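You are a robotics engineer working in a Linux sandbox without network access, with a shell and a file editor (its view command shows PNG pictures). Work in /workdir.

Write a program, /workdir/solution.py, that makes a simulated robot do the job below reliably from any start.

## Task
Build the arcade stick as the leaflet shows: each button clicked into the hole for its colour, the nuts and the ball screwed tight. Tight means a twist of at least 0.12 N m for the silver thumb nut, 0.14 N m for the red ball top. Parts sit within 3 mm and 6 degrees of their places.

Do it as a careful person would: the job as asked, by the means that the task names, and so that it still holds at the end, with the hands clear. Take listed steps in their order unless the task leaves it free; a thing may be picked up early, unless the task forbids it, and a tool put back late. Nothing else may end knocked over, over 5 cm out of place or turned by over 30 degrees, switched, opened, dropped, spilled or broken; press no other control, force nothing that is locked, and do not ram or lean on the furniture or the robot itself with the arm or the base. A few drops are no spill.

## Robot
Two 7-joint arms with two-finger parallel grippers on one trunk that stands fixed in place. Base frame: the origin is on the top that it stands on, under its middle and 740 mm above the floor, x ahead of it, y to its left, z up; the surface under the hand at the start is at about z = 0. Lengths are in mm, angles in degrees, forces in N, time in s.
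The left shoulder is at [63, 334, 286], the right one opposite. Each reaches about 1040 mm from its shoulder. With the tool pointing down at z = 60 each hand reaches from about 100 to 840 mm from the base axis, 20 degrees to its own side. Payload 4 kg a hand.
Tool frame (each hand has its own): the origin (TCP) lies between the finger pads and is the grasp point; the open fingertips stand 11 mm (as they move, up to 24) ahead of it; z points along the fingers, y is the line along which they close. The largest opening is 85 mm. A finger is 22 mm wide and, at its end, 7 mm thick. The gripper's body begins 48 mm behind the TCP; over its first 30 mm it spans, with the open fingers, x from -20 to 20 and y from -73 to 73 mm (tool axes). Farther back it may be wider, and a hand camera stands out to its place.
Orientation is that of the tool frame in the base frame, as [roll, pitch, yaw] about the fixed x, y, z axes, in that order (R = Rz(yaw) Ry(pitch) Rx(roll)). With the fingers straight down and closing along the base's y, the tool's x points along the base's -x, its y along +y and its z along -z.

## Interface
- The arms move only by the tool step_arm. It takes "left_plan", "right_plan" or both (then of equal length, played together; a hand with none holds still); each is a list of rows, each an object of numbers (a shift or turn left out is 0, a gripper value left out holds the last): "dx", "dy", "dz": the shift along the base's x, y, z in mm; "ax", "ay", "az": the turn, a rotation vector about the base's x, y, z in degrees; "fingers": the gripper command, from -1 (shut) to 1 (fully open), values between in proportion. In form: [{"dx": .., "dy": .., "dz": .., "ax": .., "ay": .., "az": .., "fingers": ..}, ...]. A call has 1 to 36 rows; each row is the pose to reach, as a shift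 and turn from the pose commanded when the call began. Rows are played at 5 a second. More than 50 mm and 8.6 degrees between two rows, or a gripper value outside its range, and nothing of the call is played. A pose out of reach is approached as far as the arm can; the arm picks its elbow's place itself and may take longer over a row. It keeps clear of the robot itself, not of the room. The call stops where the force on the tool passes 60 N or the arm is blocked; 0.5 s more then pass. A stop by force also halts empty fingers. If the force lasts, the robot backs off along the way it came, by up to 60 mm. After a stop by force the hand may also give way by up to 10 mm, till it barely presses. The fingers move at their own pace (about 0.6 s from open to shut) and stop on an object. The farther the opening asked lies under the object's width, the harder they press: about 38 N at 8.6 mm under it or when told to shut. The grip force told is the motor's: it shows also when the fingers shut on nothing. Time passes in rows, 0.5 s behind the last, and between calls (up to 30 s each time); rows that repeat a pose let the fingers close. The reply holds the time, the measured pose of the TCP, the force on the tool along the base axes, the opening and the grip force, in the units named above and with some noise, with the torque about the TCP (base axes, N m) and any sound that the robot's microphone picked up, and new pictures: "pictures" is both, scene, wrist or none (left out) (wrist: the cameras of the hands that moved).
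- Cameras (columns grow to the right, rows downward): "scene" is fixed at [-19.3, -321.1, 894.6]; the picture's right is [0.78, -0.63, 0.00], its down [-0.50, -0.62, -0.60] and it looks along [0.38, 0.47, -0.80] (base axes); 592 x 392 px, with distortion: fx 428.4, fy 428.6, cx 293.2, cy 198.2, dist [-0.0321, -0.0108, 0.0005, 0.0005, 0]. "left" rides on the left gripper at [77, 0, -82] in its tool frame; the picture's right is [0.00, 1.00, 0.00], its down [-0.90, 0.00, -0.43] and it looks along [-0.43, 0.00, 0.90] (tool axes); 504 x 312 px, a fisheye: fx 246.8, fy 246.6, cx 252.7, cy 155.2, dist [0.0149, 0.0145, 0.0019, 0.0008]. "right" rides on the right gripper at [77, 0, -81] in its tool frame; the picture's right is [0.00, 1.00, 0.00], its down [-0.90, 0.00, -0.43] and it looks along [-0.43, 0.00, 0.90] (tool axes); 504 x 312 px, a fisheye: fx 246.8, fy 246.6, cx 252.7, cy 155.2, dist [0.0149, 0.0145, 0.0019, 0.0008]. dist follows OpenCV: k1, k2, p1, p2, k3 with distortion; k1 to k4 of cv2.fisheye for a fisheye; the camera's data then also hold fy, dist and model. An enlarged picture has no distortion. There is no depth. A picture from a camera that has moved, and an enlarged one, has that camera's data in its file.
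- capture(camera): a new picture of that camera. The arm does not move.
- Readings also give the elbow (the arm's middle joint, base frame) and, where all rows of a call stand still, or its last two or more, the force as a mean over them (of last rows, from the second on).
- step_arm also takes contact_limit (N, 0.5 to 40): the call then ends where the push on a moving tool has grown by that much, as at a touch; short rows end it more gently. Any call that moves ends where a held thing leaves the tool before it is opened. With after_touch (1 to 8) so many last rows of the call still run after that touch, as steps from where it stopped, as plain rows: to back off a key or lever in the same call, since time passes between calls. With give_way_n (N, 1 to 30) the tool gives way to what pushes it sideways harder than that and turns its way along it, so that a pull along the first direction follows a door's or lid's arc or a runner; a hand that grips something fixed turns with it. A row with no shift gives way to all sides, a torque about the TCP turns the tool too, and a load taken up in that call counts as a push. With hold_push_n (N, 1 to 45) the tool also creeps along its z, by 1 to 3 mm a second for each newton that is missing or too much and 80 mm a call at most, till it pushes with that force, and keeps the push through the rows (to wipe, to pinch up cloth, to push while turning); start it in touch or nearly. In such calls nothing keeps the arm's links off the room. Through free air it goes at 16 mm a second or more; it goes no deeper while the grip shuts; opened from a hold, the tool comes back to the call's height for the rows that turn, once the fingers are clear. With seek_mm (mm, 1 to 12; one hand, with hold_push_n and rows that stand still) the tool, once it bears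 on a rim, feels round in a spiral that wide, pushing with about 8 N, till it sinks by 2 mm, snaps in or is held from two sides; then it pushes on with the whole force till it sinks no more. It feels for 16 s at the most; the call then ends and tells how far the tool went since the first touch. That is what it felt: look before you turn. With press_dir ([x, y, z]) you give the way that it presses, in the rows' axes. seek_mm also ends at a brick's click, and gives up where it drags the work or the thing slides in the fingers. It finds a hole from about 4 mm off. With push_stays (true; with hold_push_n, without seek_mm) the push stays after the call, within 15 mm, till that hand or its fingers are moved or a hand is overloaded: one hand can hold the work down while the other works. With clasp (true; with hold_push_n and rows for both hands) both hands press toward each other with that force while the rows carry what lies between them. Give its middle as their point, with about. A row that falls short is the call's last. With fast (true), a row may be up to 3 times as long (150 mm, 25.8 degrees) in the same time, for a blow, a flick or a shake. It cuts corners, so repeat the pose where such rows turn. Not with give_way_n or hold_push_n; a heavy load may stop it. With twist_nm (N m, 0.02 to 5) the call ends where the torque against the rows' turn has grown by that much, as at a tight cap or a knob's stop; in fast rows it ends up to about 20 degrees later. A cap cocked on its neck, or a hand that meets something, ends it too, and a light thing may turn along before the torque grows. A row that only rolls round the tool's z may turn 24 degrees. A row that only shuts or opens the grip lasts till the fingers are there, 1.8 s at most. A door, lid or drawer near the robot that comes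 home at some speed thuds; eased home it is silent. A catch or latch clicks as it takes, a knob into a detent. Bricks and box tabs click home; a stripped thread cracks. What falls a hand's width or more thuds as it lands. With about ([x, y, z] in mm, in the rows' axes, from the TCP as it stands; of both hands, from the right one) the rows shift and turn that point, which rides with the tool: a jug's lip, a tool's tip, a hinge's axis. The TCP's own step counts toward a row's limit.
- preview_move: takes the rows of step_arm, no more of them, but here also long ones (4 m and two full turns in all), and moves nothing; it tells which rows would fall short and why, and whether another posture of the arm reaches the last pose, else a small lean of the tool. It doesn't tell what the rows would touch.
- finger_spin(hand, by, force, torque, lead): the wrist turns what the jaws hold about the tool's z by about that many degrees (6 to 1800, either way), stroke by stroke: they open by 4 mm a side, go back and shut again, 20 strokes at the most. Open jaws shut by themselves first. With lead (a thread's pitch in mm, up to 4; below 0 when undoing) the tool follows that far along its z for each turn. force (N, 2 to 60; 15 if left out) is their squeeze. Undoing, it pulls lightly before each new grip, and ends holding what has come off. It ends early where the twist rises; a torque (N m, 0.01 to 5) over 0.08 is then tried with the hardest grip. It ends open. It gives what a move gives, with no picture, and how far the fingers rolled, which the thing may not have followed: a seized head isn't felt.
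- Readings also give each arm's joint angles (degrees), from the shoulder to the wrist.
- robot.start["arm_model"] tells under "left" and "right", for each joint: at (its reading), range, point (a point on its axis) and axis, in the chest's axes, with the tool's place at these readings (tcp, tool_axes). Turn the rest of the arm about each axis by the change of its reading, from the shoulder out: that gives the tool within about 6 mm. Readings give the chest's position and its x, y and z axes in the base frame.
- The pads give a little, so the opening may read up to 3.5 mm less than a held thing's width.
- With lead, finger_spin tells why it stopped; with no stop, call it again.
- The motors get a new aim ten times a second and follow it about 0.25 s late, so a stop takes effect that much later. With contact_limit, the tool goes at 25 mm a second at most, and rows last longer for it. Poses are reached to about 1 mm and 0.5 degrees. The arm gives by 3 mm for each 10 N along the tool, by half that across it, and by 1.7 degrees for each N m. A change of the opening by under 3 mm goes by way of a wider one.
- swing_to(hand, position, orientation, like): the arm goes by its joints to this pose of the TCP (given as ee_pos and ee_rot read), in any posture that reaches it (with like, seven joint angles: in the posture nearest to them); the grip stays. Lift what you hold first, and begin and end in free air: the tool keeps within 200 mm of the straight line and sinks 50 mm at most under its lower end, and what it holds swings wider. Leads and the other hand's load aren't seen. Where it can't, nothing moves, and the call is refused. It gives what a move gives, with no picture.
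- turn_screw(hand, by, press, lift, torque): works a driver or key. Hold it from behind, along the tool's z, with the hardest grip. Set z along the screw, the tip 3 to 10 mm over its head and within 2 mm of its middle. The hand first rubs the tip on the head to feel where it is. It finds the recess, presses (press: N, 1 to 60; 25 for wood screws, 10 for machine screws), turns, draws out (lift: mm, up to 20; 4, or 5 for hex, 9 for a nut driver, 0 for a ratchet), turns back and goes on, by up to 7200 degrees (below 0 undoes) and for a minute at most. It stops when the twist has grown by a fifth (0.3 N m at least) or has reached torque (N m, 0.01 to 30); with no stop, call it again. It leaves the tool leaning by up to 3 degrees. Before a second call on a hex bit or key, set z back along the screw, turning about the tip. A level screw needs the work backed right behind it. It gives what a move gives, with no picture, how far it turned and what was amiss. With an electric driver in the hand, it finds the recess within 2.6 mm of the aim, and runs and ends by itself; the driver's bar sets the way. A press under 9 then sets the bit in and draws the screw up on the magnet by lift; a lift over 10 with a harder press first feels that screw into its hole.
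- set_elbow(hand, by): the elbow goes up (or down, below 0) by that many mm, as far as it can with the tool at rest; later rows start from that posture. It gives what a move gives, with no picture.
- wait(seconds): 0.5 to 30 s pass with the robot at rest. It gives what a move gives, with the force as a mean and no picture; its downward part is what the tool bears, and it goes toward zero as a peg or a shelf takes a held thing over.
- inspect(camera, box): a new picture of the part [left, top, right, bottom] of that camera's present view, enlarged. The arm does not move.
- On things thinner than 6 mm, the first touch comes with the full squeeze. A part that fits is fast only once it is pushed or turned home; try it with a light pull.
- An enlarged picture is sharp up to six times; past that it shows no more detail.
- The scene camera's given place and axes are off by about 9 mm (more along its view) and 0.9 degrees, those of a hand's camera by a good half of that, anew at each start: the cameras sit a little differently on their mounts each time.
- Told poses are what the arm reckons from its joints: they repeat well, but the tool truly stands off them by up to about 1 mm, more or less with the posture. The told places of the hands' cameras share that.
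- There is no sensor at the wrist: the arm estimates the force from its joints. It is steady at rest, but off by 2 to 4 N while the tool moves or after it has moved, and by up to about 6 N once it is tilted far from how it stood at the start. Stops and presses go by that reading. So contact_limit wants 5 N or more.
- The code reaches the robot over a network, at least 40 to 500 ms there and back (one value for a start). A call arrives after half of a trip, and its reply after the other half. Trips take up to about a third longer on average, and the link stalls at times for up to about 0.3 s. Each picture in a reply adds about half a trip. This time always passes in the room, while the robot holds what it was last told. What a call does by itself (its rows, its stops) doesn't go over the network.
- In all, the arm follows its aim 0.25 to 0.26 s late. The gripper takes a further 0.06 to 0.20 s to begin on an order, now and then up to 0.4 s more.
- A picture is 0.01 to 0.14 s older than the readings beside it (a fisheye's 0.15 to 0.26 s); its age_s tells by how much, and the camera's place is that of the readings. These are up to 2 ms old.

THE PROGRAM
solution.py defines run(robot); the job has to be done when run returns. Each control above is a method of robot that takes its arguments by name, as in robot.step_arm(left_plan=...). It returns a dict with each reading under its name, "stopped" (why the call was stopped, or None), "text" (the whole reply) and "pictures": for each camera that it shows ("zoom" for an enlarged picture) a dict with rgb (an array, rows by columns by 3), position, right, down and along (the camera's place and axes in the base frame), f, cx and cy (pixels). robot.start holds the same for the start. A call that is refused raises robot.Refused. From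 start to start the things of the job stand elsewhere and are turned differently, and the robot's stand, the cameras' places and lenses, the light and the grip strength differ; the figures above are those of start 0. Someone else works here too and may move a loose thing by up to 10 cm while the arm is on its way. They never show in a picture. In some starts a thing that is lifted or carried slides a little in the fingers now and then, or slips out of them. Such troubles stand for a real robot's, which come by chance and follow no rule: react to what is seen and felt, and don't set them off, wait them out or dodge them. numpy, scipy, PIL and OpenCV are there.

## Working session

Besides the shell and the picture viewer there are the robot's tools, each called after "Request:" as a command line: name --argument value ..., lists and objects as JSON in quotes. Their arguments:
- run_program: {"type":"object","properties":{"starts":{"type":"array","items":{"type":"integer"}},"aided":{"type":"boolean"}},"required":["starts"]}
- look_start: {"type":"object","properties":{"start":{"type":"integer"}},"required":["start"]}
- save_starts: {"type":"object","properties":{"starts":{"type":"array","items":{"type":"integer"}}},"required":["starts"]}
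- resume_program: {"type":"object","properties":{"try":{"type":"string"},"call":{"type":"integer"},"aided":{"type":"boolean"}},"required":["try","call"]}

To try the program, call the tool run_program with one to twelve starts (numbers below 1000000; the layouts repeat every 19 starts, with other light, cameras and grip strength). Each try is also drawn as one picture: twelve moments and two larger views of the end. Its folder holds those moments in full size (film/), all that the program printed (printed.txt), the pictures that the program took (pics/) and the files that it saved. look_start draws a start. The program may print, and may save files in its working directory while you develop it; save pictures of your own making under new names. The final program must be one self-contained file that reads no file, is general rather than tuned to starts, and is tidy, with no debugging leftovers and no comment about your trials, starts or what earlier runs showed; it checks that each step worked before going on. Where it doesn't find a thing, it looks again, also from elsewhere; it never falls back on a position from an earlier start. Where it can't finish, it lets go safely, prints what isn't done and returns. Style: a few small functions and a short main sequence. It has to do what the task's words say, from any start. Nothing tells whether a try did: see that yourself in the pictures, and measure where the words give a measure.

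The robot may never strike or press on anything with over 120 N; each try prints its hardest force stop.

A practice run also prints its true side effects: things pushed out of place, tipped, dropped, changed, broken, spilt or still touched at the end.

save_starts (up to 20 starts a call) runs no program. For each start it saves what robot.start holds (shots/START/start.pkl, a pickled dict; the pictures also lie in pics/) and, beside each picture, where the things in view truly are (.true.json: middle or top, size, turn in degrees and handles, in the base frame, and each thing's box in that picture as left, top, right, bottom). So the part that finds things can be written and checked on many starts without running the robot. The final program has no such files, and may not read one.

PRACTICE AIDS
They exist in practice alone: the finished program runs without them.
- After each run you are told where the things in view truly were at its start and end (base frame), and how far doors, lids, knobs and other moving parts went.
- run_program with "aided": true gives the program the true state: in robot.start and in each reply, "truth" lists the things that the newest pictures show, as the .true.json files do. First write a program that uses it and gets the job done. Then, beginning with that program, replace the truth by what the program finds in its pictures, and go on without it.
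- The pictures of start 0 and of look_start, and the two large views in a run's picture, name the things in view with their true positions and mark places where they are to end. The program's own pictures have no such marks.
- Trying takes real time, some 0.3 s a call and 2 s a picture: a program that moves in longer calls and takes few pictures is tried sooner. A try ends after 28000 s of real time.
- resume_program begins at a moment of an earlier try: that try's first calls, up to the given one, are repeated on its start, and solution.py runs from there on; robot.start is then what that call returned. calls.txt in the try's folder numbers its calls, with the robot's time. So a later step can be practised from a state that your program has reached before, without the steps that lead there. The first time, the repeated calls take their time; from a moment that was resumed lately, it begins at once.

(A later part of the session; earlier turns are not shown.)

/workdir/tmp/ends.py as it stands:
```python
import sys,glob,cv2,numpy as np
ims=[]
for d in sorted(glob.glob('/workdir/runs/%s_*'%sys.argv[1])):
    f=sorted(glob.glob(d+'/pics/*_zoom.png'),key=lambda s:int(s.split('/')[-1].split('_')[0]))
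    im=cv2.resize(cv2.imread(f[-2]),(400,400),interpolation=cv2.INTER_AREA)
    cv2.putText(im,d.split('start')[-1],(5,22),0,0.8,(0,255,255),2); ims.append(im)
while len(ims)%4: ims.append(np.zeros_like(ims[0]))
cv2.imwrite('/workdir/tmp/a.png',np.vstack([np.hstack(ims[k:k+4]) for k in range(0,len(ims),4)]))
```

Request:
run_program --starts '[212,213,214,215,216,217,218,219,220,221,222,223]'

```text
start 212: the program ran to its end; ended at 3081 s after 1096 calls; force stops 0; side effects: none; picture: runs/038_start212/film.png
truly, at the start (base frame, mm): arcade stick case middle [320.0, 145.0, 47.0], turned -86.0 degrees; button panel middle [371.0, 386.0, 16.0], turned 0.0 degrees; lever sleeve middle [560.0, -167.0, 21.0], turned -102.0 degrees; dust disc middle [513.0, -53.0, 15.0], turned -93.0 degrees; silver thumb nut middle [505.0, 258.0, 7.0], turned -115.0 degrees; silver thumb nut middle [484.0, 204.0, 7.0], turned -68.0 degrees; silver thumb nut middle [453.0, 5.0, 7.0], turned 127.0 degrees; silver thumb nut middle [521.0, 55.0, 7.0], turned 120.0 degrees; red arcade button middle [392.0, -115.0, 17.0], turned -95.0 degrees; red arcade button middle [271.0, -84.0, 17.0], turned 38.0 degrees; yellow arcade button middle [154.0, -130.0, 17.0], turned 2.0 degrees; yellow arcade button middle [443.0, -61.0, 17.0], turned -91.0 degrees; green arcade button middle [362.0, -29.0, 17.0], turned -78.0 degrees; green arcade button middle [329.0, -112.0, 17.0], turned -10.0 degrees; blue arcade button middle [635.0, -159.0, 17.0], turned 102.0 degrees; blue arcade button middle [102.0, 46.0, 17.0], turned 160.0 degrees
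truly, at the end (base frame, mm): arcade stick case middle [318.0, 146.0, 47.0], turned -86.0 degrees; button panel middle [319.0, 146.0, 50.0], turned -86.0 degrees; lever sleeve middle [305.0, 224.0, 61.0], turned 3.0 degrees; dust disc middle [305.0, 224.0, 53.0], turned -41.0 degrees; silver thumb nut middle [396.0, 39.0, 58.0], turned -162.0 degrees; silver thumb nut middle [254.0, 30.0, 58.0], turned -176.0 degrees; silver thumb nut middle [382.0, 261.0, 58.0], turned 88.0 degrees; silver thumb nut middle [241.0, 252.0, 58.0], turned -130.0 degrees; red arcade button middle [323.0, 167.0, 45.0], turned -81.0 degrees; red arcade button middle [282.0, 164.0, 45.0], turned -20.0 degrees; yellow arcade button middle [297.0, 125.0, 45.0], turned 8.0 degrees; yellow arcade button middle [338.0, 127.0, 45.0], turned 6.0 degrees; green arcade button middle [299.0, 85.0, 45.0], turned -89.0 degrees; green arcade button middle [340.0, 87.0, 45.0], turned 9.0 degrees; blue arcade button middle [296.0, 45.0, 45.0], turned 35.0 degrees; blue arcade button middle [337.0, 47.0, 45.0], turned -104.0 degrees
Trying again: the yellow button is not where it was
The arcade stick is built.

start 213: the program ran to its end; ended at 4392 s after 1758 calls; force stops 0; side effects: none; picture: runs/038_start213/film.png
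truly, at the start (base frame, mm): arcade stick case middle [322.0, 144.0, 47.0], turned -90.0 degrees; button panel middle [341.0, 382.0, 16.0], turned 4.0 degrees; lever sleeve middle [326.0, -15.0, 21.0], turned 36.0 degrees; dust disc middle [513.0, -37.0, 15.0], turned -92.0 degrees; silver thumb nut middle [511.0, 265.0, 7.0], turned -12.0 degrees; silver thumb nut middle [192.0, 6.0, 7.0], turned -129.0 degrees; silver thumb nut middle [457.0, 255.0, 7.0], turned 15.0 degrees; silver thumb nut middle [515.0, 190.0, 7.0], turned -28.0 degrees; red arcade button middle [369.0, -109.0, 17.0], turned -96.0 degrees; red arcade button middle [253.0, -49.0, 17.0], turned -35.0 degrees; yellow arcade button middle [120.0, -15.0, 17.0], turned 96.0 degrees; yellow arcade button middle [599.0, -111.0, 17.0], turned 150.0 degrees; green arcade button middle [377.0, -45.0, 17.0], turned -111.0 degrees; green arcade button middle [111.0, 37.0, 17.0], turned 178.0 degrees; blue arcade button middle [447.0, -13.0, 17.0], turned 2.0 degrees; blue arcade button middle [310.0, -113.0, 17.0], turned -109.0 degrees
truly, at the end (base frame, mm): arcade stick case middle [321.0, 142.0, 47.0], turned -90.0 degrees; button panel middle [320.0, 142.0, 50.0], turned -90.0 degrees; lever sleeve middle [313.0, 222.0, 61.0], turned -19.0 degrees; dust disc middle [314.0, 222.0, 53.0], turned -24.0 degrees; silver thumb nut middle [391.0, 31.0, 58.0], turned -160.0 degrees; silver thumb nut middle [249.0, 31.0, 58.0], turned 165.0 degrees; silver thumb nut middle [392.0, 253.0, 58.0], turned -26.0 degrees; silver thumb nut middle [250.0, 253.0, 58.0], turned 85.0 degrees; red arcade button middle [326.0, 162.0, 45.0], turned -84.0 degrees; red arcade button middle [285.0, 162.0, 45.0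], turned -55.0 degrees; yellow arcade button middle [297.0, 122.0, 45.0], turned 64.0 degrees; yellow arcade button middle [338.0, 122.0, 45.0], turned -172.0 degrees; green arcade button middle [338.0, 82.0, 45.0], turned -9.0 degrees; green arcade button middle [297.0, 82.0, 45.0], turned -173.0 degrees; blue arcade button middle [332.0, 42.0, 45.0], turned 30.0 degrees; blue arcade button middle [291.0, 42.0, 45.0], turned -154.0 degrees
Trying again: the left hand lost what it held
Trying again: the left hand met something on its way down
Trying again: the left hand lost what it held
Trying again: the thumb nut does not stay upright
Trying again: the right hand met something on its way down
Trying again: the left hand met something on its way down
Trying again: the right hand met something on its way down
Trying again: the black button is not where it was
Trying again: the black button does not stay upright
Trying again: the black button does not stay upright
The arcade stick is built.

start 214: the program ran to its end; ended at 3086 s after 1077 calls; force stops 0; side effects: none; picture: runs/038_start214/film.png
truly, at the start (base frame, mm): arcade stick case middle [319.0, 246.0, 47.0], turned -89.0 degrees; button panel middle [363.0, 488.0, 16.0], turned 0.0 degrees; lever sleeve middle [165.0, 205.0, 21.0], turned -111.0 degrees; dust disc middle [512.0, 54.0, 15.0], turned -90.0 degrees; silver thumb nut middle [523.0, 340.0, 7.0], turned -86.0 degrees; silver thumb nut middle [516.0, 302.0, 7.0], turned -72.0 degrees; silver thumb nut middle [518.0, 226.0, 7.0], turned -96.0 degrees; silver thumb nut middle [510.0, 164.0, 7.0], turned -95.0 degrees; red arcade button middle [616.0, -32.0, 17.0], turned 156.0 degrees; red arcade button middle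 [117.0, 77.0, 17.0], turned -74.0 degrees; yellow arcade button middle [305.0, 56.0, 17.0], turned -105.0 degrees; yellow arcade button middle [444.0, 12.0, 17.0], turned -112.0 degrees; green arcade button middle [364.0, 75.0, 17.0], turned -98.0 degrees; green arcade button middle [47.0, 119.0, 17.0], turned 15.0 degrees; blue arcade button middle [427.0, 81.0, 17.0], turned -171.0 degrees; blue arcade button middle [290.0, -3.0, 17.0], turned -74.0 degrees
truly, at the end (base frame, mm): arcade stick case middle [317.0, 246.0, 47.0], turned -90.0 degrees; button panel middle [318.0, 245.0, 50.0], turned -90.0 degrees; lever sleeve middle [309.0, 326.0, 61.0], turned 104.0 degrees; dust disc middle [309.0, 326.0, 53.0], turned -46.0 degrees; silver thumb nut middle [387.0, 357.0, 58.0], turned -125.0 degrees; silver thumb nut middle [389.0, 135.0, 58.0], turned -160.0 degrees; silver thumb nut middle [247.0, 134.0, 58.0], turned 112.0 degrees; silver thumb nut middle [245.0, 356.0, 58.0], turned 22.0 degrees; red arcade button middle [323.0, 265.0, 45.0], turned 175.0 degrees; red arcade button middle [282.0, 265.0, 45.0], turned -102.0 degrees; yellow arcade button middle [336.0, 225.0, 45.0], turned -30.0 degrees; yellow arcade button middle [295.0, 225.0, 45.0], turned -141.0 degrees; green arcade button middle [336.0, 185.0, 45.0], turned -55.0 degrees; green arcade button middle [295.0, 185.0, 45.0], turned 93.0 degrees; blue arcade button middle [289.0, 145.0, 45.0], turned 146.0 degrees; blue arcade button middle [330.0, 145.0, 45.0], turned -114.0 degrees
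The arcade stick is built.

start 215: the program ran to its end; ended at 3344 s after 1139 calls; force stops 0; side effects: none; picture: runs/038_start215/film.png
truly, at the start (base frame, mm): arcade stick case middle [272.0, 94.0, 47.0], turned -90.0 degrees; button panel middle [298.0, 339.0, 16.0], turned -1.0 degrees; lever sleeve middle [474.0, -163.0, 27.0], turned -137.0 degrees; dust disc middle [462.0, -96.0, 15.0], turned -90.0 degrees; silver thumb nut middle [427.0, 15.0, 7.0], turned 86.0 degrees; silver thumb nut middle [400.0, 193.0, 7.0], turned -65.0 degrees; silver thumb nut middle [406.0, 71.0, 7.0], turned -66.0 degrees; silver thumb nut middle [452.0, 58.0, 7.0], turned -99.0 degrees; red arcade button middle [338.0, -82.0, 17.0], turned 83.0 degrees; red arcade button middle [117.0, -72.0, 17.0], turned 64.0 degrees; yellow arcade button middle [82.0, 25.0, 17.0], turned 21.0 degrees; yellow arcade button middle [527.0, -213.0, 17.0], turned -22.0 degrees; green arcade button middle [201.0, -137.0, 17.0], turned 130.0 degrees; green arcade button middle [349.0, -164.0, 17.0], turned -49.0 degrees; blue arcade button middle [406.0, -79.0, 17.0], turned -110.0 degrees; blue arcade button middle [98.0, -171.0, 17.0], turned 91.0 degrees
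truly, at the end (base frame, mm): arcade stick case middle [271.0, 94.0, 47.0], turned -90.0 degrees; button panel middle [271.0, 94.0, 50.0], turned -90.0 degrees; lever sleeve middle [262.0, 174.0, 61.0], turned -95.0 degrees; dust disc middle [262.0, 175.0, 53.0], turned -20.0 degrees; silver thumb nut middle [341.0, -17.0, 58.0], turned 0.0 degrees; silver thumb nut middle [199.0, -17.0, 58.0], turned 143.0 degrees; silver thumb nut middle [200.0, 205.0, 58.0], turned -42.0 degrees; silver thumb nut middle [342.0, 205.0, 58.0], turned -113.0 degrees; red arcade button middle [277.0, 114.0, 45.0], turned 95.0 degrees; red arcade button middle [236.0, 114.0, 45.0], turned -83.0 degrees; yellow arcade button middle [248.0, 74.0, 45.0], turned -48.0 degrees; yellow arcade button middle [289.0, 74.0, 45.0], turned 26.0 degrees; green arcade button middle [247.0, 34.0, 45.0], turned -175.0 degrees; green arcade button middle [288.0, 34.0, 45.0], turned -20.0 degrees; blue arcade button middle [282.0, -6.0, 45.0], turned -75.0 degrees; blue arcade button middle [241.0, -6.0, 45.0], turned -169.0 degrees
Trying again: the left hand lost what it held
The arcade stick is built.

start 216: the program ran to its end; ended at 2014 s after 820 calls; force stops 0; side effects: none; picture: runs/038_start216/film.png
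truly, at the start (base frame, mm): arcade stick case middle [238.0, 48.0, 47.0], turned -1.0 degrees; button panel middle [327.0, 334.0, 16.0], turned 0.0 degrees; lever sleeve middle [265.0, -150.0, 21.0], turned -125.0 degrees; dust disc middle [462.0, -96.0, 15.0], turned -90.0 degrees; silver thumb nut middle [329.0, 216.0, 7.0], turned 41.0 degrees; silver thumb nut middle [462.0, 207.0, 7.0], turned -36.0 degrees; silver thumb nut middle [458.0, 103.0, 7.0], turned -20.0 degrees; silver thumb nut middle [463.0, 40.0, 7.0], turned -126.0 degrees; red arcade button middle [324.0, -142.0, 17.0], turned -96.0 degrees; red arcade button middle [164.0, -88.0, 17.0], turned -142.0 degrees; yellow arcade button middle [393.0, 175.0, 17.0], turned -170.0 degrees; yellow arcade button middle [529.0, -236.0, 17.0], turned -128.0 degrees; green arcade button middle [338.0, -85.0, 17.0], turned 67.0 degrees; green arcade button middle [140.0, -153.0, 17.0], turned -90.0 degrees; blue arcade button middle [401.0, -73.0, 17.0], turned -79.0 degrees; blue arcade button middle [206.0, -164.0, 17.0], turned -8.0 degrees
truly, at the end (base frame, mm): arcade stick case middle [238.0, 48.0, 47.0], turned -1.0 degrees; button panel middle [239.0, 48.0, 50.0], turned -1.0 degrees; lever sleeve middle [265.0, -150.0, 21.0], turned -125.0 degrees; dust disc middle [462.0, -96.0, 15.0], turned -90.0 degrees; silver thumb nut middle [348.0, -25.0, 63.0], turned 92.0 degrees; silver thumb nut middle [126.0, -20.0, 63.0], turned -134.0 degrees; silver thumb nut middle [129.0, 122.0, 63.0], turned 145.0 degrees; silver thumb nut middle [130.0, 7.0, 59.0], turned 164.0 degrees; red arcade button middle [328.0, -142.0, 17.0], turned -95.0 degrees; red arcade button middle [164.0, -88.0,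 17.0], turned -142.0 degrees; yellow arcade button middle [393.0, 175.0, 17.0], turned -170.0 degrees; yellow arcade button middle [529.0, -236.0, 17.0], turned -128.0 degrees; green arcade button middle [338.0, -85.0, 17.0], turned 67.0 degrees; green arcade button middle [140.0, -153.0, 17.0], turned -90.0 degrees; blue arcade button middle [401.0, -73.0, 17.0], turned -79.0 degrees; blue arcade button middle [206.0, -164.0, 17.0], turned -8.0 degrees
Trying again: the thumb nut is not in its place
Trying again: the right hand met something on its way down
Trying again: the fingers did not close on a thumb nut
Trying again: the fingers did not close on a thumb nut
Trying again: the left arm finds no way
Trying again: no thumb nut is to be seen within reach
Trying again: no thumb nut is to be seen within reach
Trying again: the fingers did not close on a thumb nut
Trying again: no thumb nut is to be seen within reach
Trying again: the fingers did not close on a thumb nut
Stopped: the fingers did not close on a thumb nut. Not done: thumb nut, black button, red button, yellow button, green button, blue button, sleeve, dust disc, ball top.

start 217: the program ran to its end; ended at 2949 s after 1080 calls; force stops 0; side effects: none; picture: runs/038_start217/film.png
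truly, at the start (base frame, mm): arcade stick case middle [322.0, 157.0, 47.0], turned -90.0 degrees; button panel middle [377.0, 387.0, 16.0], turned 0.0 degrees; lever sleeve middle [517.0, -89.0, 27.0], turned 22.0 degrees; dust disc middle [505.0, -42.0, 15.0], turned -90.0 degrees; silver thumb nut middle [513.0, 258.0, 7.0], turned -99.0 degrees; silver thumb nut middle [515.0, 207.0, 7.0], turned -54.0 degrees; silver thumb nut middle [449.0, 201.0, 7.0], turned -159.0 degrees; silver thumb nut middle [607.0, -125.0, 7.0], turned -32.0 degrees; red arcade button middle [46.0, -85.0, 17.0], turned 68.0 degrees; red arcade button middle [150.0, 100.0, 17.0], turned 179.0 degrees; yellow arcade button middle [324.0, -25.0, 17.0], turned -95.0 degrees; yellow arcade button middle [251.0, -88.0, 17.0], turned 56.0 degrees; green arcade button middle [380.0, -18.0, 17.0], turned -79.0 degrees; green arcade button middle [112.0, -10.0, 17.0], turned 45.0 degrees; blue arcade button middle [452.0, -39.0, 17.0], turned -85.0 degrees; blue arcade button middle [181.0, -63.0, 17.0], turned -80.0 degrees
truly, at the end (base frame, mm): arcade stick case middle [321.0, 157.0, 47.0], turned -89.0 degrees; button panel middle [321.0, 156.0, 50.0], turned -89.0 degrees; lever sleeve middle [312.0, 237.0, 61.0], turned 112.0 degrees; dust disc middle [312.0, 238.0, 53.0], turned -25.0 degrees; silver thumb nut middle [393.0, 47.0, 58.0], turned -126.0 degrees; silver thumb nut middle [249.0, 267.0, 58.0], turned 57.0 degrees; silver thumb nut middle [391.0, 269.0, 58.0], turned 52.0 degrees; silver thumb nut middle [251.0, 45.0, 58.0], turned 75.0 degrees; red arcade button middle [286.0, 176.0, 45.0], turned 71.0 degrees; red arcade button middle [327.0, 176.0, 45.0], turned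 154.0 degrees; yellow arcade button middle [299.0, 136.0, 45.0], turned -111.0 degrees; yellow arcade button middle [340.0, 137.0, 45.0], turned 65.0 degrees; green arcade button middle [340.0, 97.0, 45.0], turned 8.0 degrees; green arcade button middle [299.0, 96.0, 45.0], turned 84.0 degrees; blue arcade button middle [335.0, 57.0, 45.0], turned -51.0 degrees; blue arcade button middle [294.0, 56.0, 45.0], turned -101.0 degrees
Trying again: the red button is not where it was
The arcade stick is built.

start 218: the program ran to its end; ended at 2892 s after 1096 calls; force stops 0; side effects: none; picture: runs/038_start218/film.png
truly, at the start (base frame, mm): arcade stick case middle [272.0, 94.0, 47.0], turned -90.0 degrees; button panel middle [324.0, 326.0, 16.0], turned 1.0 degrees; lever sleeve middle [570.0, -166.0, 21.0], turned -133.0 degrees; dust disc middle [462.0, -97.0, 15.0], turned -90.0 degrees; silver thumb nut middle [462.0, 202.0, 7.0], turned -85.0 degrees; silver thumb nut middle [460.0, 159.0, 7.0], turned -77.0 degrees; silver thumb nut middle [459.0, 115.0, 7.0], turned -102.0 degrees; silver thumb nut middle [467.0, 75.0, 7.0], turned -85.0 degrees; red arcade button middle [265.0, -154.0, 17.0], turned 80.0 degrees; red arcade button middle [192.0, -108.0, 17.0], turned -62.0 degrees; yellow arcade button middle [260.0, -81.0, 17.0], turned -97.0 degrees; yellow arcade button middle [136.0, -12.0, 17.0], turned 92.0 degrees; green arcade button middle [101.0, 172.0, 17.0], turned 51.0 degrees; green arcade button middle [125.0, -79.0, 17.0], turned -7.0 degrees; blue arcade button middle [323.0, -141.0, 17.0], turned 79.0 degrees; blue arcade button middle [72.0, -231.0, 17.0], turned 145.0 degrees
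truly, at the end (base frame, mm): arcade stick case middle [271.0, 93.0, 47.0], turned -90.0 degrees; button panel middle [271.0, 93.0, 50.0], turned -90.0 degrees; lever sleeve middle [263.0, 173.0, 61.0], turned -67.0 degrees; dust disc middle [263.0, 173.0, 53.0], turned -38.0 degrees; silver thumb nut middle [342.0, -18.0, 58.0], turned -146.0 degrees; silver thumb nut middle [200.0, -18.0, 58.0], turned 152.0 degrees; silver thumb nut middle [200.0, 204.0, 58.0], turned 2.0 degrees; silver thumb nut middle [342.0, 204.0, 58.0], turned -81.0 degrees; red arcade button middle [277.0, 113.0, 45.0], turned 88.0 degrees; red arcade button middle [236.0, 113.0, 45.0], turned -161.0 degrees; yellow arcade button middle [289.0, 73.0, 45.0], turned -81.0 degrees; yellow arcade button middle [248.0, 73.0, 45.0], turned 86.0 degrees; green arcade button middle [248.0, 33.0, 45.0], turned 120.0 degrees; green arcade button middle [289.0, 33.0, 45.0], turned 80.0 degrees; blue arcade button middle [283.0, -7.0, 45.0], turned 83.0 degrees; blue arcade button middle [242.0, -7.0, 45.0], turned 127.0 degrees
Trying again: the left hand met something on its way down
The arcade stick is built.

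start 219: the program ran to its end; ended at 3445 s after 1071 calls; force stops 0; side effects: none; picture: runs/038_start219/film.png
truly, at the start (base frame, mm): arcade stick case middle [226.0, 227.0, 47.0], turned -90.0 degrees; button panel middle [277.0, 483.0, 16.0], turned 0.0 degrees; lever sleeve middle [173.0, 7.0, 21.0], turned 76.0 degrees; dust disc middle [414.0, 99.0, 15.0], turned -93.0 degrees; silver thumb nut middle [415.0, 366.0, 7.0], turned -129.0 degrees; silver thumb nut middle [404.0, 205.0, 7.0], turned 50.0 degrees; silver thumb nut middle [411.0, 320.0, 7.0], turned 5.0 degrees; silver thumb nut middle [350.0, 69.0, 7.0], turned -163.0 degrees; red arcade button middle [285.0, -15.0, 17.0], turned -84.0 degrees; red arcade button middle [70.0, 86.0, 17.0], turned -27.0 degrees; yellow arcade button middle [-47.0, 85.0, 17.0], turned -110.0 degrees; yellow arcade button middle [348.0, -16.0, 17.0], turned 53.0 degrees; green arcade button middle [508.0, -57.0, 17.0], turned -96.0 degrees; green arcade button middle [119.0, -21.0, 17.0], turned -99.0 degrees; blue arcade button middle [354.0, 135.0, 17.0], turned -94.0 degrees; blue arcade button middle [235.0, 59.0, 17.0], turned 18.0 degrees
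truly, at the end (base frame, mm): arcade stick case middle [226.0, 228.0, 47.0], turned -90.0 degrees; button panel middle [225.0, 228.0, 50.0], turned -90.0 degrees; lever sleeve middle [218.0, 308.0, 61.0], turned -45.0 degrees; dust disc middle [219.0, 307.0, 53.0], turned -38.0 degrees; silver thumb nut middle [154.0, 117.0, 58.0], turned 116.0 degrees; silver thumb nut middle [297.0, 339.0, 58.0], turned 48.0 degrees; silver thumb nut middle [296.0, 117.0, 58.0], turned -113.0 degrees; silver thumb nut middle [155.0, 339.0, 58.0], turned 3.0 degrees; red arcade button middle [190.0, 249.0, 45.0], turned 178.0 degrees; red arcade button middle [231.0, 248.0, 45.0], turned -28.0 degrees; yellow arcade button middle [243.0, 208.0, 45.0], turned -54.0 degrees; yellow arcade button middle [202.0, 209.0, 45.0], turned 111.0 degrees; green arcade button middle [202.0, 169.0, 45.0], turned -83.0 degrees; green arcade button middle [243.0, 168.0, 45.0], turned -32.0 degrees; blue arcade button middle [195.0, 129.0, 45.0], turned -47.0 degrees; blue arcade button middle [236.0, 128.0, 45.0], turned -9.0 degrees
The arcade stick is built.

start 220: the program ran to its end; ended at 3121 s after 1042 calls; force stops 0; side effects: none; picture: runs/038_start220/film.png
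truly, at the start (base frame, mm): arcade stick case middle [322.0, 144.0, 47.0], turned -90.0 degrees; button panel middle [377.0, 383.0, 16.0], turned 0.0 degrees; lever sleeve middle [444.0, -138.0, 21.0], turned -90.0 degrees; dust disc middle [512.0, -47.0, 15.0], turned -90.0 degrees; silver thumb nut middle [463.0, 258.0, 7.0], turned 20.0 degrees; silver thumb nut middle [508.0, 186.0, 7.0], turned 19.0 degrees; silver thumb nut middle [584.0, -147.0, 7.0], turned 170.0 degrees; silver thumb nut middle [500.0, 139.0, 7.0], turned 111.0 degrees; red arcade button middle [405.0, -90.0, 17.0], turned 40.0 degrees; red arcade button middle [180.0, 203.0, 17.0], turned -76.0 degrees; yellow arcade button middle [105.0, 32.0, 17.0], turned 62.0 degrees; yellow arcade button middle [639.0, -116.0, 17.0], turned 122.0 degrees; green arcade button middle [394.0, -32.0, 17.0], turned -86.0 degrees; green arcade button middle [210.0, -113.0, 17.0], turned -156.0 degrees; blue arcade button middle [318.0, -56.0, 17.0], turned 98.0 degrees; blue arcade button middle [149.0, -72.0, 17.0], turned 105.0 degrees
truly, at the end (base frame, mm): arcade stick case middle [320.0, 143.0, 47.0], turned -89.0 degrees; button panel middle [320.0, 143.0, 50.0], turned -89.0 degrees; lever sleeve middle [311.0, 224.0, 61.0], turned 20.0 degrees; dust disc middle [310.0, 224.0, 53.0], turned -39.0 degrees; silver thumb nut middle [250.0, 32.0, 58.0], turned -44.0 degrees; silver thumb nut middle [247.0, 254.0, 58.0], turned 131.0 degrees; silver thumb nut middle [392.0, 33.0, 58.0], turned -132.0 degrees; silver thumb nut middle [389.0, 255.0, 58.0], turned 112.0 degrees; red arcade button middle [285.0, 162.0, 45.0], turned 72.0 degrees; red arcade button middle [326.0, 163.0, 45.0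], turned -90.0 degrees; yellow arcade button middle [297.0, 122.0, 45.0], turned 57.0 degrees; yellow arcade button middle [338.0, 123.0, 45.0], turned 162.0 degrees; green arcade button middle [339.0, 83.0, 45.0], turned -10.0 degrees; green arcade button middle [298.0, 82.0, 45.0], turned -166.0 degrees; blue arcade button middle [333.0, 43.0, 45.0], turned -179.0 degrees; blue arcade button middle [292.0, 42.0, 45.0], turned 35.0 degrees
The arcade stick is built.

start 221: the program ran to its end; ended at 3059 s after 1057 calls; force stops 0; side effects: none; picture: runs/038_start221/film.png
truly, at the start (base frame, mm): arcade stick case middle [329.0, 150.0, 47.0], turned -90.0 degrees; button panel middle [347.0, 390.0, 16.0], turned -2.0 degrees; lever sleeve middle [511.0, 177.0, 21.0], turned -104.0 degrees; dust disc middle [512.0, -47.0, 15.0], turned -90.0 degrees; silver thumb nut middle [512.0, 276.0, 7.0], turned -98.0 degrees; silver thumb nut middle [508.0, 218.0, 7.0], turned 123.0 degrees; silver thumb nut middle [647.0, -97.0, 7.0], turned 168.0 degrees; silver thumb nut middle [516.0, 129.0, 7.0], turned -168.0 degrees; red arcade button middle [246.0, -115.0, 17.0], turned 24.0 degrees; red arcade button middle [113.0, -11.0, 17.0], turned -28.0 degrees; yellow arcade button middle [307.0, -61.0, 17.0], turned -87.0 degrees; yellow arcade button middle [437.0, -105.0, 17.0], turned 19.0 degrees; green arcade button middle [647.0, -157.0, 17.0], turned -117.0 degrees; green arcade button middle [200.0, 125.0, 17.0], turned -45.0 degrees; blue arcade button middle [440.0, -14.0, 17.0], turned 34.0 degrees; blue arcade button middle [370.0, -48.0, 17.0], turned -164.0 degrees
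truly, at the end (base frame, mm): arcade stick case middle [329.0, 150.0, 47.0], turned -90.0 degrees; button panel middle [329.0, 150.0, 50.0], turned -90.0 degrees; lever sleeve middle [321.0, 230.0, 61.0], turned -59.0 degrees; dust disc middle [322.0, 229.0, 53.0], turned -40.0 degrees; silver thumb nut middle [400.0, 39.0, 58.0], turned -114.0 degrees; silver thumb nut middle [258.0, 39.0, 58.0], turned 3.0 degrees; silver thumb nut middle [258.0, 261.0, 58.0], turned 168.0 degrees; silver thumb nut middle [400.0, 261.0, 58.0], turned 179.0 degrees; red arcade button middle [335.0, 170.0, 45.0], turned 38.0 degrees; red arcade button middle [294.0, 170.0, 45.0], turned -90.0 degrees; yellow arcade button middle [347.0, 130.0, 45.0], turned -76.0 degrees; yellow arcade button middle [306.0, 130.0, 45.0], turned 110.0 degrees; green arcade button middle [347.0, 90.0, 45.0], turned -93.0 degrees; green arcade button middle [306.0, 90.0, 45.0], turned -132.0 degrees; blue arcade button middle [300.0, 50.0, 45.0], turned 8.0 degrees; blue arcade button middle [341.0, 50.0, 45.0], turned -109.0 degrees
The arcade stick is built.

start 222: the program ran to its end; ended at 2938 s after 1103 calls; force stops 0; side effects: none; picture: runs/038_start222/film.png
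truly, at the start (base frame, mm): arcade stick case middle [272.0, 194.0, 47.0], turned -90.0 degrees; button panel middle [310.0, 427.0, 16.0], turned -1.0 degrees; lever sleeve middle [418.0, 208.0, 21.0], turned 97.0 degrees; dust disc middle [458.0, -10.0, 15.0], turned -86.0 degrees; silver thumb nut middle [441.0, 306.0, 7.0], turned -76.0 degrees; silver thumb nut middle [447.0, 246.0, 7.0], turned -92.0 degrees; silver thumb nut middle [470.0, 183.0, 7.0], turned 44.0 degrees; silver thumb nut middle [530.0, -92.0, 7.0], turned 26.0 degrees; red arcade button middle [121.0, 52.0, 17.0], turned 11.0 degrees; red arcade button middle [132.0, 205.0, 17.0], turned -142.0 degrees; yellow arcade button middle [163.0, -36.0, 17.0], turned -124.0 degrees; yellow arcade button middle [583.0, -87.0, 17.0], turned -91.0 degrees; green arcade button middle [321.0, 21.0, 17.0], turned -66.0 degrees; green arcade button middle [222.0, -2.0, 17.0], turned 169.0 degrees; blue arcade button middle [378.0, -53.0, 17.0], turned -53.0 degrees; blue arcade button middle [404.0, 24.0, 17.0], turned -94.0 degrees
truly, at the end (base frame, mm): arcade stick case middle [271.0, 192.0, 47.0], turned -90.0 degrees; button panel middle [271.0, 192.0, 50.0], turned -90.0 degrees; lever sleeve middle [263.0, 273.0, 61.0], turned -159.0 degrees; dust disc middle [263.0, 273.0, 53.0], turned -33.0 degrees; silver thumb nut middle [342.0, 81.0, 58.0], turned -98.0 degrees; silver thumb nut middle [342.0, 303.0, 58.0], turned -97.0 degrees; silver thumb nut middle [200.0, 81.0, 58.0], turned -107.0 degrees; silver thumb nut middle [200.0, 303.0, 58.0], turned -175.0 degrees; red arcade button middle [277.0, 212.0, 45.0], turned -3.0 degrees; red arcade button middle [236.0, 212.0, 45.0],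 turned -154.0 degrees; yellow arcade button middle [289.0, 172.0, 45.0], turned -97.0 degrees; yellow arcade button middle [248.0, 172.0, 45.0], turned -52.0 degrees; green arcade button middle [289.0, 132.0, 45.0], turned -54.0 degrees; green arcade button middle [248.0, 132.0, 45.0], turned 112.0 degrees; blue arcade button middle [283.0, 92.0, 45.0], turned 11.0 degrees; blue arcade button middle [242.0, 92.0, 45.0], turned -134.0 degrees
Trying again: the yellow button is not where it was
The arcade stick is built.

start 223: the program ran to its end; ended at 2811 s after 1053 calls; force stops 0; side effects: none; picture: runs/038_start223/film.png
truly, at the start (base frame, mm): arcade stick case middle [272.0, 94.0, 47.0], turned -90.0 degrees; button panel middle [319.0, 338.0, 16.0], turned -1.0 degrees; lever sleeve middle [496.0, -194.0, 21.0], turned -153.0 degrees; dust disc middle [462.0, -82.0, 15.0], turned -89.0 degrees; silver thumb nut middle [414.0, 129.0, 7.0], turned 155.0 degrees; silver thumb nut middle [462.0, 142.0, 7.0], turned 137.0 degrees; silver thumb nut middle [451.0, 62.0, 7.0], turned -100.0 degrees; silver thumb nut middle [593.0, -158.0, 7.0], turned 93.0 degrees; red arcade button middle [333.0, -157.0, 17.0], turned -101.0 degrees; red arcade button middle [249.0, -92.0, 17.0], turned 176.0 degrees; yellow arcade button middle [188.0, -128.0, 17.0], turned 8.0 degrees; yellow arcade button middle [311.0, -83.0, 17.0], turned 22.0 degrees; green arcade button middle [389.0, -124.0, 17.0], turned 81.0 degrees; green arcade button middle [84.0, -123.0, 17.0], turned 34.0 degrees; blue arcade button middle [571.0, -226.0, 17.0], turned -128.0 degrees; blue arcade button middle [115.0, 45.0, 17.0], turned 137.0 degrees
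truly, at the end (base frame, mm): arcade stick case middle [273.0, 93.0, 47.0], turned -91.0 degrees; button panel middle [272.0, 94.0, 50.0], turned -91.0 degrees; lever sleeve middle [267.0, 173.0, 61.0], turned 3.0 degrees; dust disc middle [268.0, 173.0, 53.0], turned -38.0 degrees; silver thumb nut middle [341.0, -19.0, 58.0], turned 171.0 degrees; silver thumb nut middle [347.0, 203.0, 58.0], turned 151.0 degrees; silver thumb nut middle [199.0, -16.0, 58.0], turned 117.0 degrees; silver thumb nut middle [205.0, 206.0, 58.0], turned 103.0 degrees; red arcade button middle [279.0, 113.0, 45.0], turned -70.0 degrees; red arcade button middle [238.0, 114.0, 45.0], turned 74.0 degrees; yellow arcade button middle [290.0, 73.0, 45.0], turned 54.0 degrees; yellow arcade button middle [249.0, 74.0, 45.0], turned -46.0 degrees; green arcade button middle [289.0, 33.0, 45.0], turned -120.0 degrees; green arcade button middle [248.0, 34.0, 45.0], turned 50.0 degrees; blue arcade button middle [241.0, -6.0, 45.0], turned 177.0 degrees; blue arcade button middle [282.0, -7.0, 45.0], turned -143.0 degrees
The arcade stick is built.
```

```bash
cd /workdir && cmp solution.py tmp/final_038.py && md5sum solution.py && ls runs | tail -15 && python3 tmp/ends.py 038 && wc solution.py
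```

```text
34d7dd95563a74c67bc3d956d8d6d600  solution.py
035_start201
036_start201
037_start201
038_start212
038_start213
038_start214
038_start215
038_start216
038_start217
038_start218
038_start219
038_start220
038_start221
038_start222
038_start223
 1580  9326 74402 solution.py
```

```bash
cd /workdir && cat runs/038_start216/printed.txt | head -80; cat tmp/ends.py; cat tmp/pm.py
```

```text
Trying again: the thumb nut is not in its place
Trying again: the right hand met something on its way down
Trying again: the fingers did not close on a thumb nut
Trying again: the fingers did not close on a thumb nut
Trying again: the left arm finds no way
Trying again: no thumb nut is to be seen within reach
Trying again: no thumb nut is to be seen within reach
Trying again: the fingers did not close on a thumb nut
Trying again: no thumb nut is to be seen within reach
Trying again: the fingers did not close on a thumb nut
Stopped: the fingers did not close on a thumb nut. Not done: thumb nut, black button, red button, yellow button, green button, blue button, sleeve, dust disc, ball top.
import sys,glob,cv2,numpy as np
ims=[]
for d in sorted(glob.glob('/workdir/runs/%s_*'%sys.argv[1])):
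    f=sorted(glob.glob(d+'/pics/*_zoom.png'),key=lambda s:int(s.split('/')[-1].split('_')[0]))
    im=cv2.resize(cv2.imread(f[-2]),(400,400),interpolation=cv2.INTER_AREA)
    cv2.putText(im,d.split('start')[-1],(5,22),0,0.8,(0,255,255),2); ims.append(im)
while len(ims)%4: ims.append(np.zeros_like(ims[0]))
cv2.imwrite('/workdir/tmp/a.png',np.vstack([np.hstack(ims[k:k+4]) for k in range(0,len(ims),4)]))
import sys,cv2,numpy as np
d='/workdir/runs/%s/pics/'%sys.argv[1]
ims=[]
for n in sys.argv[2:]:
    im=cv2.imread(d+'%03d_zoom.png'%int(n)); im=cv2.resize(im,(400,400),interpolation=cv2.INTER_AREA)
    cv2.putText(im,n,(5,22),0,0.8,(0,255,255),2); ims.append(im)
while len(ims)%4: ims.append(np.zeros_like(ims[0]))
cv2.imwrite('/workdir/tmp/a.png',np.vstack([np.hstack(ims[k:k+4]) for k in range(0,len(ims),4)]))
```

View /workdir/tmp/a.png

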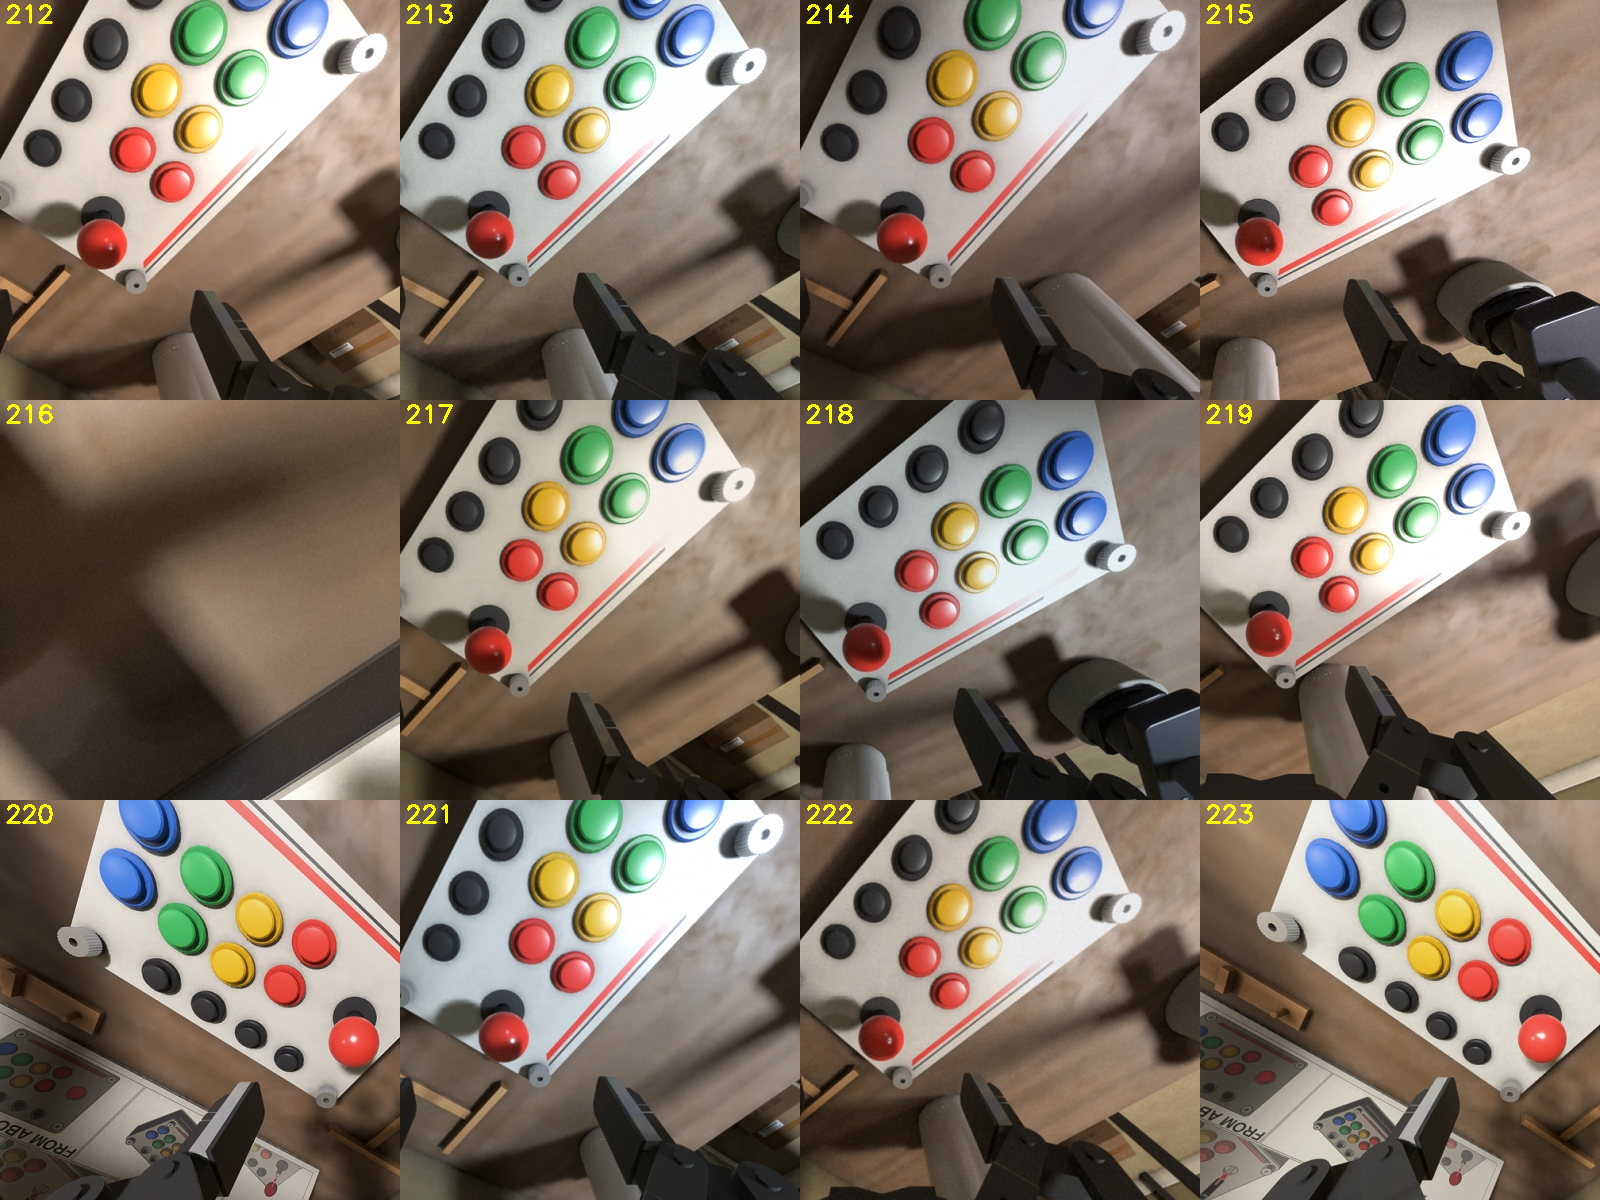

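```bash
cd /workdir && ls runs/038_start216 && ls runs/038_start216/pics/*.png | wc -l && cut -c1-220 runs/038_start216/calls.txt | head -170
```

```text
calls.txt
film
film.png
pics
printed.txt
solution.py
239
1 3.1 s swing_to
2 5.0 s swing_to
3 8.0 s swing_to
4 14.5 s swing_to
5 14.7 s inspect
6 17.0 s swing_to
7 17.2 s inspect
8 23.1 s swing_to
9 23.2 s inspect
10 25.2 s swing_to
11 25.4 s inspect
12 30.1 s swing_to
13 30.3 s inspect
14 32.7 s swing_to
15 32.9 s inspect
16 35.1 s swing_to
17 38.1 s swing_to
18 41.1 s swing_to
19 52.5 s swing_to
20 52.8 s inspect
21 54.7 s swing_to
22 54.9 s inspect
23 60.8 s swing_to
24 61.0 s inspect
25 63.3 s swing_to
26 63.5 s inspect
27 65.9 s swing_to
28 66.1 s inspect
29 68.3 s swing_to
30 68.5 s inspect
31 86.9 s swing_to
32 88.0 s wait
33 88.2 s inspect
34 92.7 s swing_to
35 93.9 s wait
36 94.1 s inspect
37 98.6 s swing_to
38 99.8 s wait
39 99.9 s inspect
40 104.4 s swing_to
41 105.6 s wait
42 105.8 s inspect
43 111.3 s swing_to
44 112.5 s wait
45 112.7 s inspect
46 118.7 s swing_to
47 119.9 s wait
48 120.1 s inspect
49 123.5 s swing_to
50 124.7 s wait
51 129.1 s step_arm
52 129.5 s inspect
53 131.7 s step_arm
54 133.0 s step_arm
55 134.8 s step_arm
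56 136.1 s step_arm
57 138.0 s step_arm
58 142.3 s swing_to
59 143.5 s wait
60 143.8 s inspect
61 145.2 s step_arm
62 147.3 s step_arm
63 147.5 s inspect
64 148.7 s step_arm
65 152.0 s step_arm
66 152.2 s inspect
67 153.4 s step_arm
68 154.7 s step_arm
69 156.0 s step_arm
70 157.3 s step_arm
71 160.2 s swing_to
72 163.2 s swing_to
73 166.2 s swing_to
74 169.7 s swing_to
75 170.9 s wait
76 171.1 s inspect
77 175.6 s swing_to
78 176.8 s wait
79 177.0 s inspect
80 181.5 s swing_to
81 182.7 s wait
82 182.8 s inspect
83 187.4 s swing_to
84 188.6 s wait
85 188.7 s inspect
86 205.7 s swing_to
87 206.9 s wait
88 207.0 s preview_move
89 211.7 s step_arm
90 211.9 s inspect
91 213.9 s step_arm
92 215.6 s step_arm
93 216.9 s step_arm
94 218.2 s step_arm
95 219.9 s step_arm
96 230.6 s swing_to
97 231.9 s wait
98 232.1 s preview_move
99 232.2 s inspect
100 232.5 s inspect
101 236.3 s step_arm
102 238.6 s step_arm
103 239.9 s step_arm
104 241.4 s step_arm
105 242.7 s step_arm
106 244.0 s step_arm
107 245.3 s step_arm
108 245.5 s inspect
109 245.8 s inspect
110 256.5 s swing_to
111 257.7 s wait
112 257.9 s preview_move
113 262.6 s step_arm
114 262.7 s inspect
115 264.8 s step_arm
116 266.5 s step_arm
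117 267.7 s step_arm
118 269.0 s step_arm
119 270.9 s step_arm
120 277.6 s swing_to
121 278.7 s wait
122 278.9 s preview_move
123 279.1 s inspect
124 279.4 s inspect
125 283.2 s step_arm
126 285.5 s step_arm
127 286.6 s step_arm
128 287.9 s step_arm
129 289.2 s step_arm
130 290.6 s step_arm
131 290.9 s inspect
132 291.1 s inspect
133 292.1 s step_arm
134 293.1 s swing_to
135 294.3 s wait
136 294.5 s preview_move
137 294.6 s inspect
138 294.9 s inspect
139 295.2 s inspect
140 296.8 s swing_to
141 297.9 s wait
142 298.2 s inspect
143 299.4 s swing_to
144 300.6 s wait
145 300.8 s inspect
146 302.4 s swing_to
147 303.5 s wait
148 303.8 s inspect
149 312.6 s swing_to
150 316.0 s swing_to
151 317.1 s wait
152 317.3 s inspect
153 320.8 s swing_to
154 327.6 s swing_to
155 328.9 s wait
156 329.0 s inspect
157 332.3 s swing_to
158 333.8 s swing_to
159 334.9 s wait
160 335.1 s inspect
161 342.1 s swing_to
162 343.3 s wait
163 343.5 s inspect
164 346.4 s swing_to
165 348.2 s swing_to
166 349.4 s wait
167 349.6 s inspect
168 356.6 s swing_to
169 357.8 s wait
170 358.0 s inspect
```

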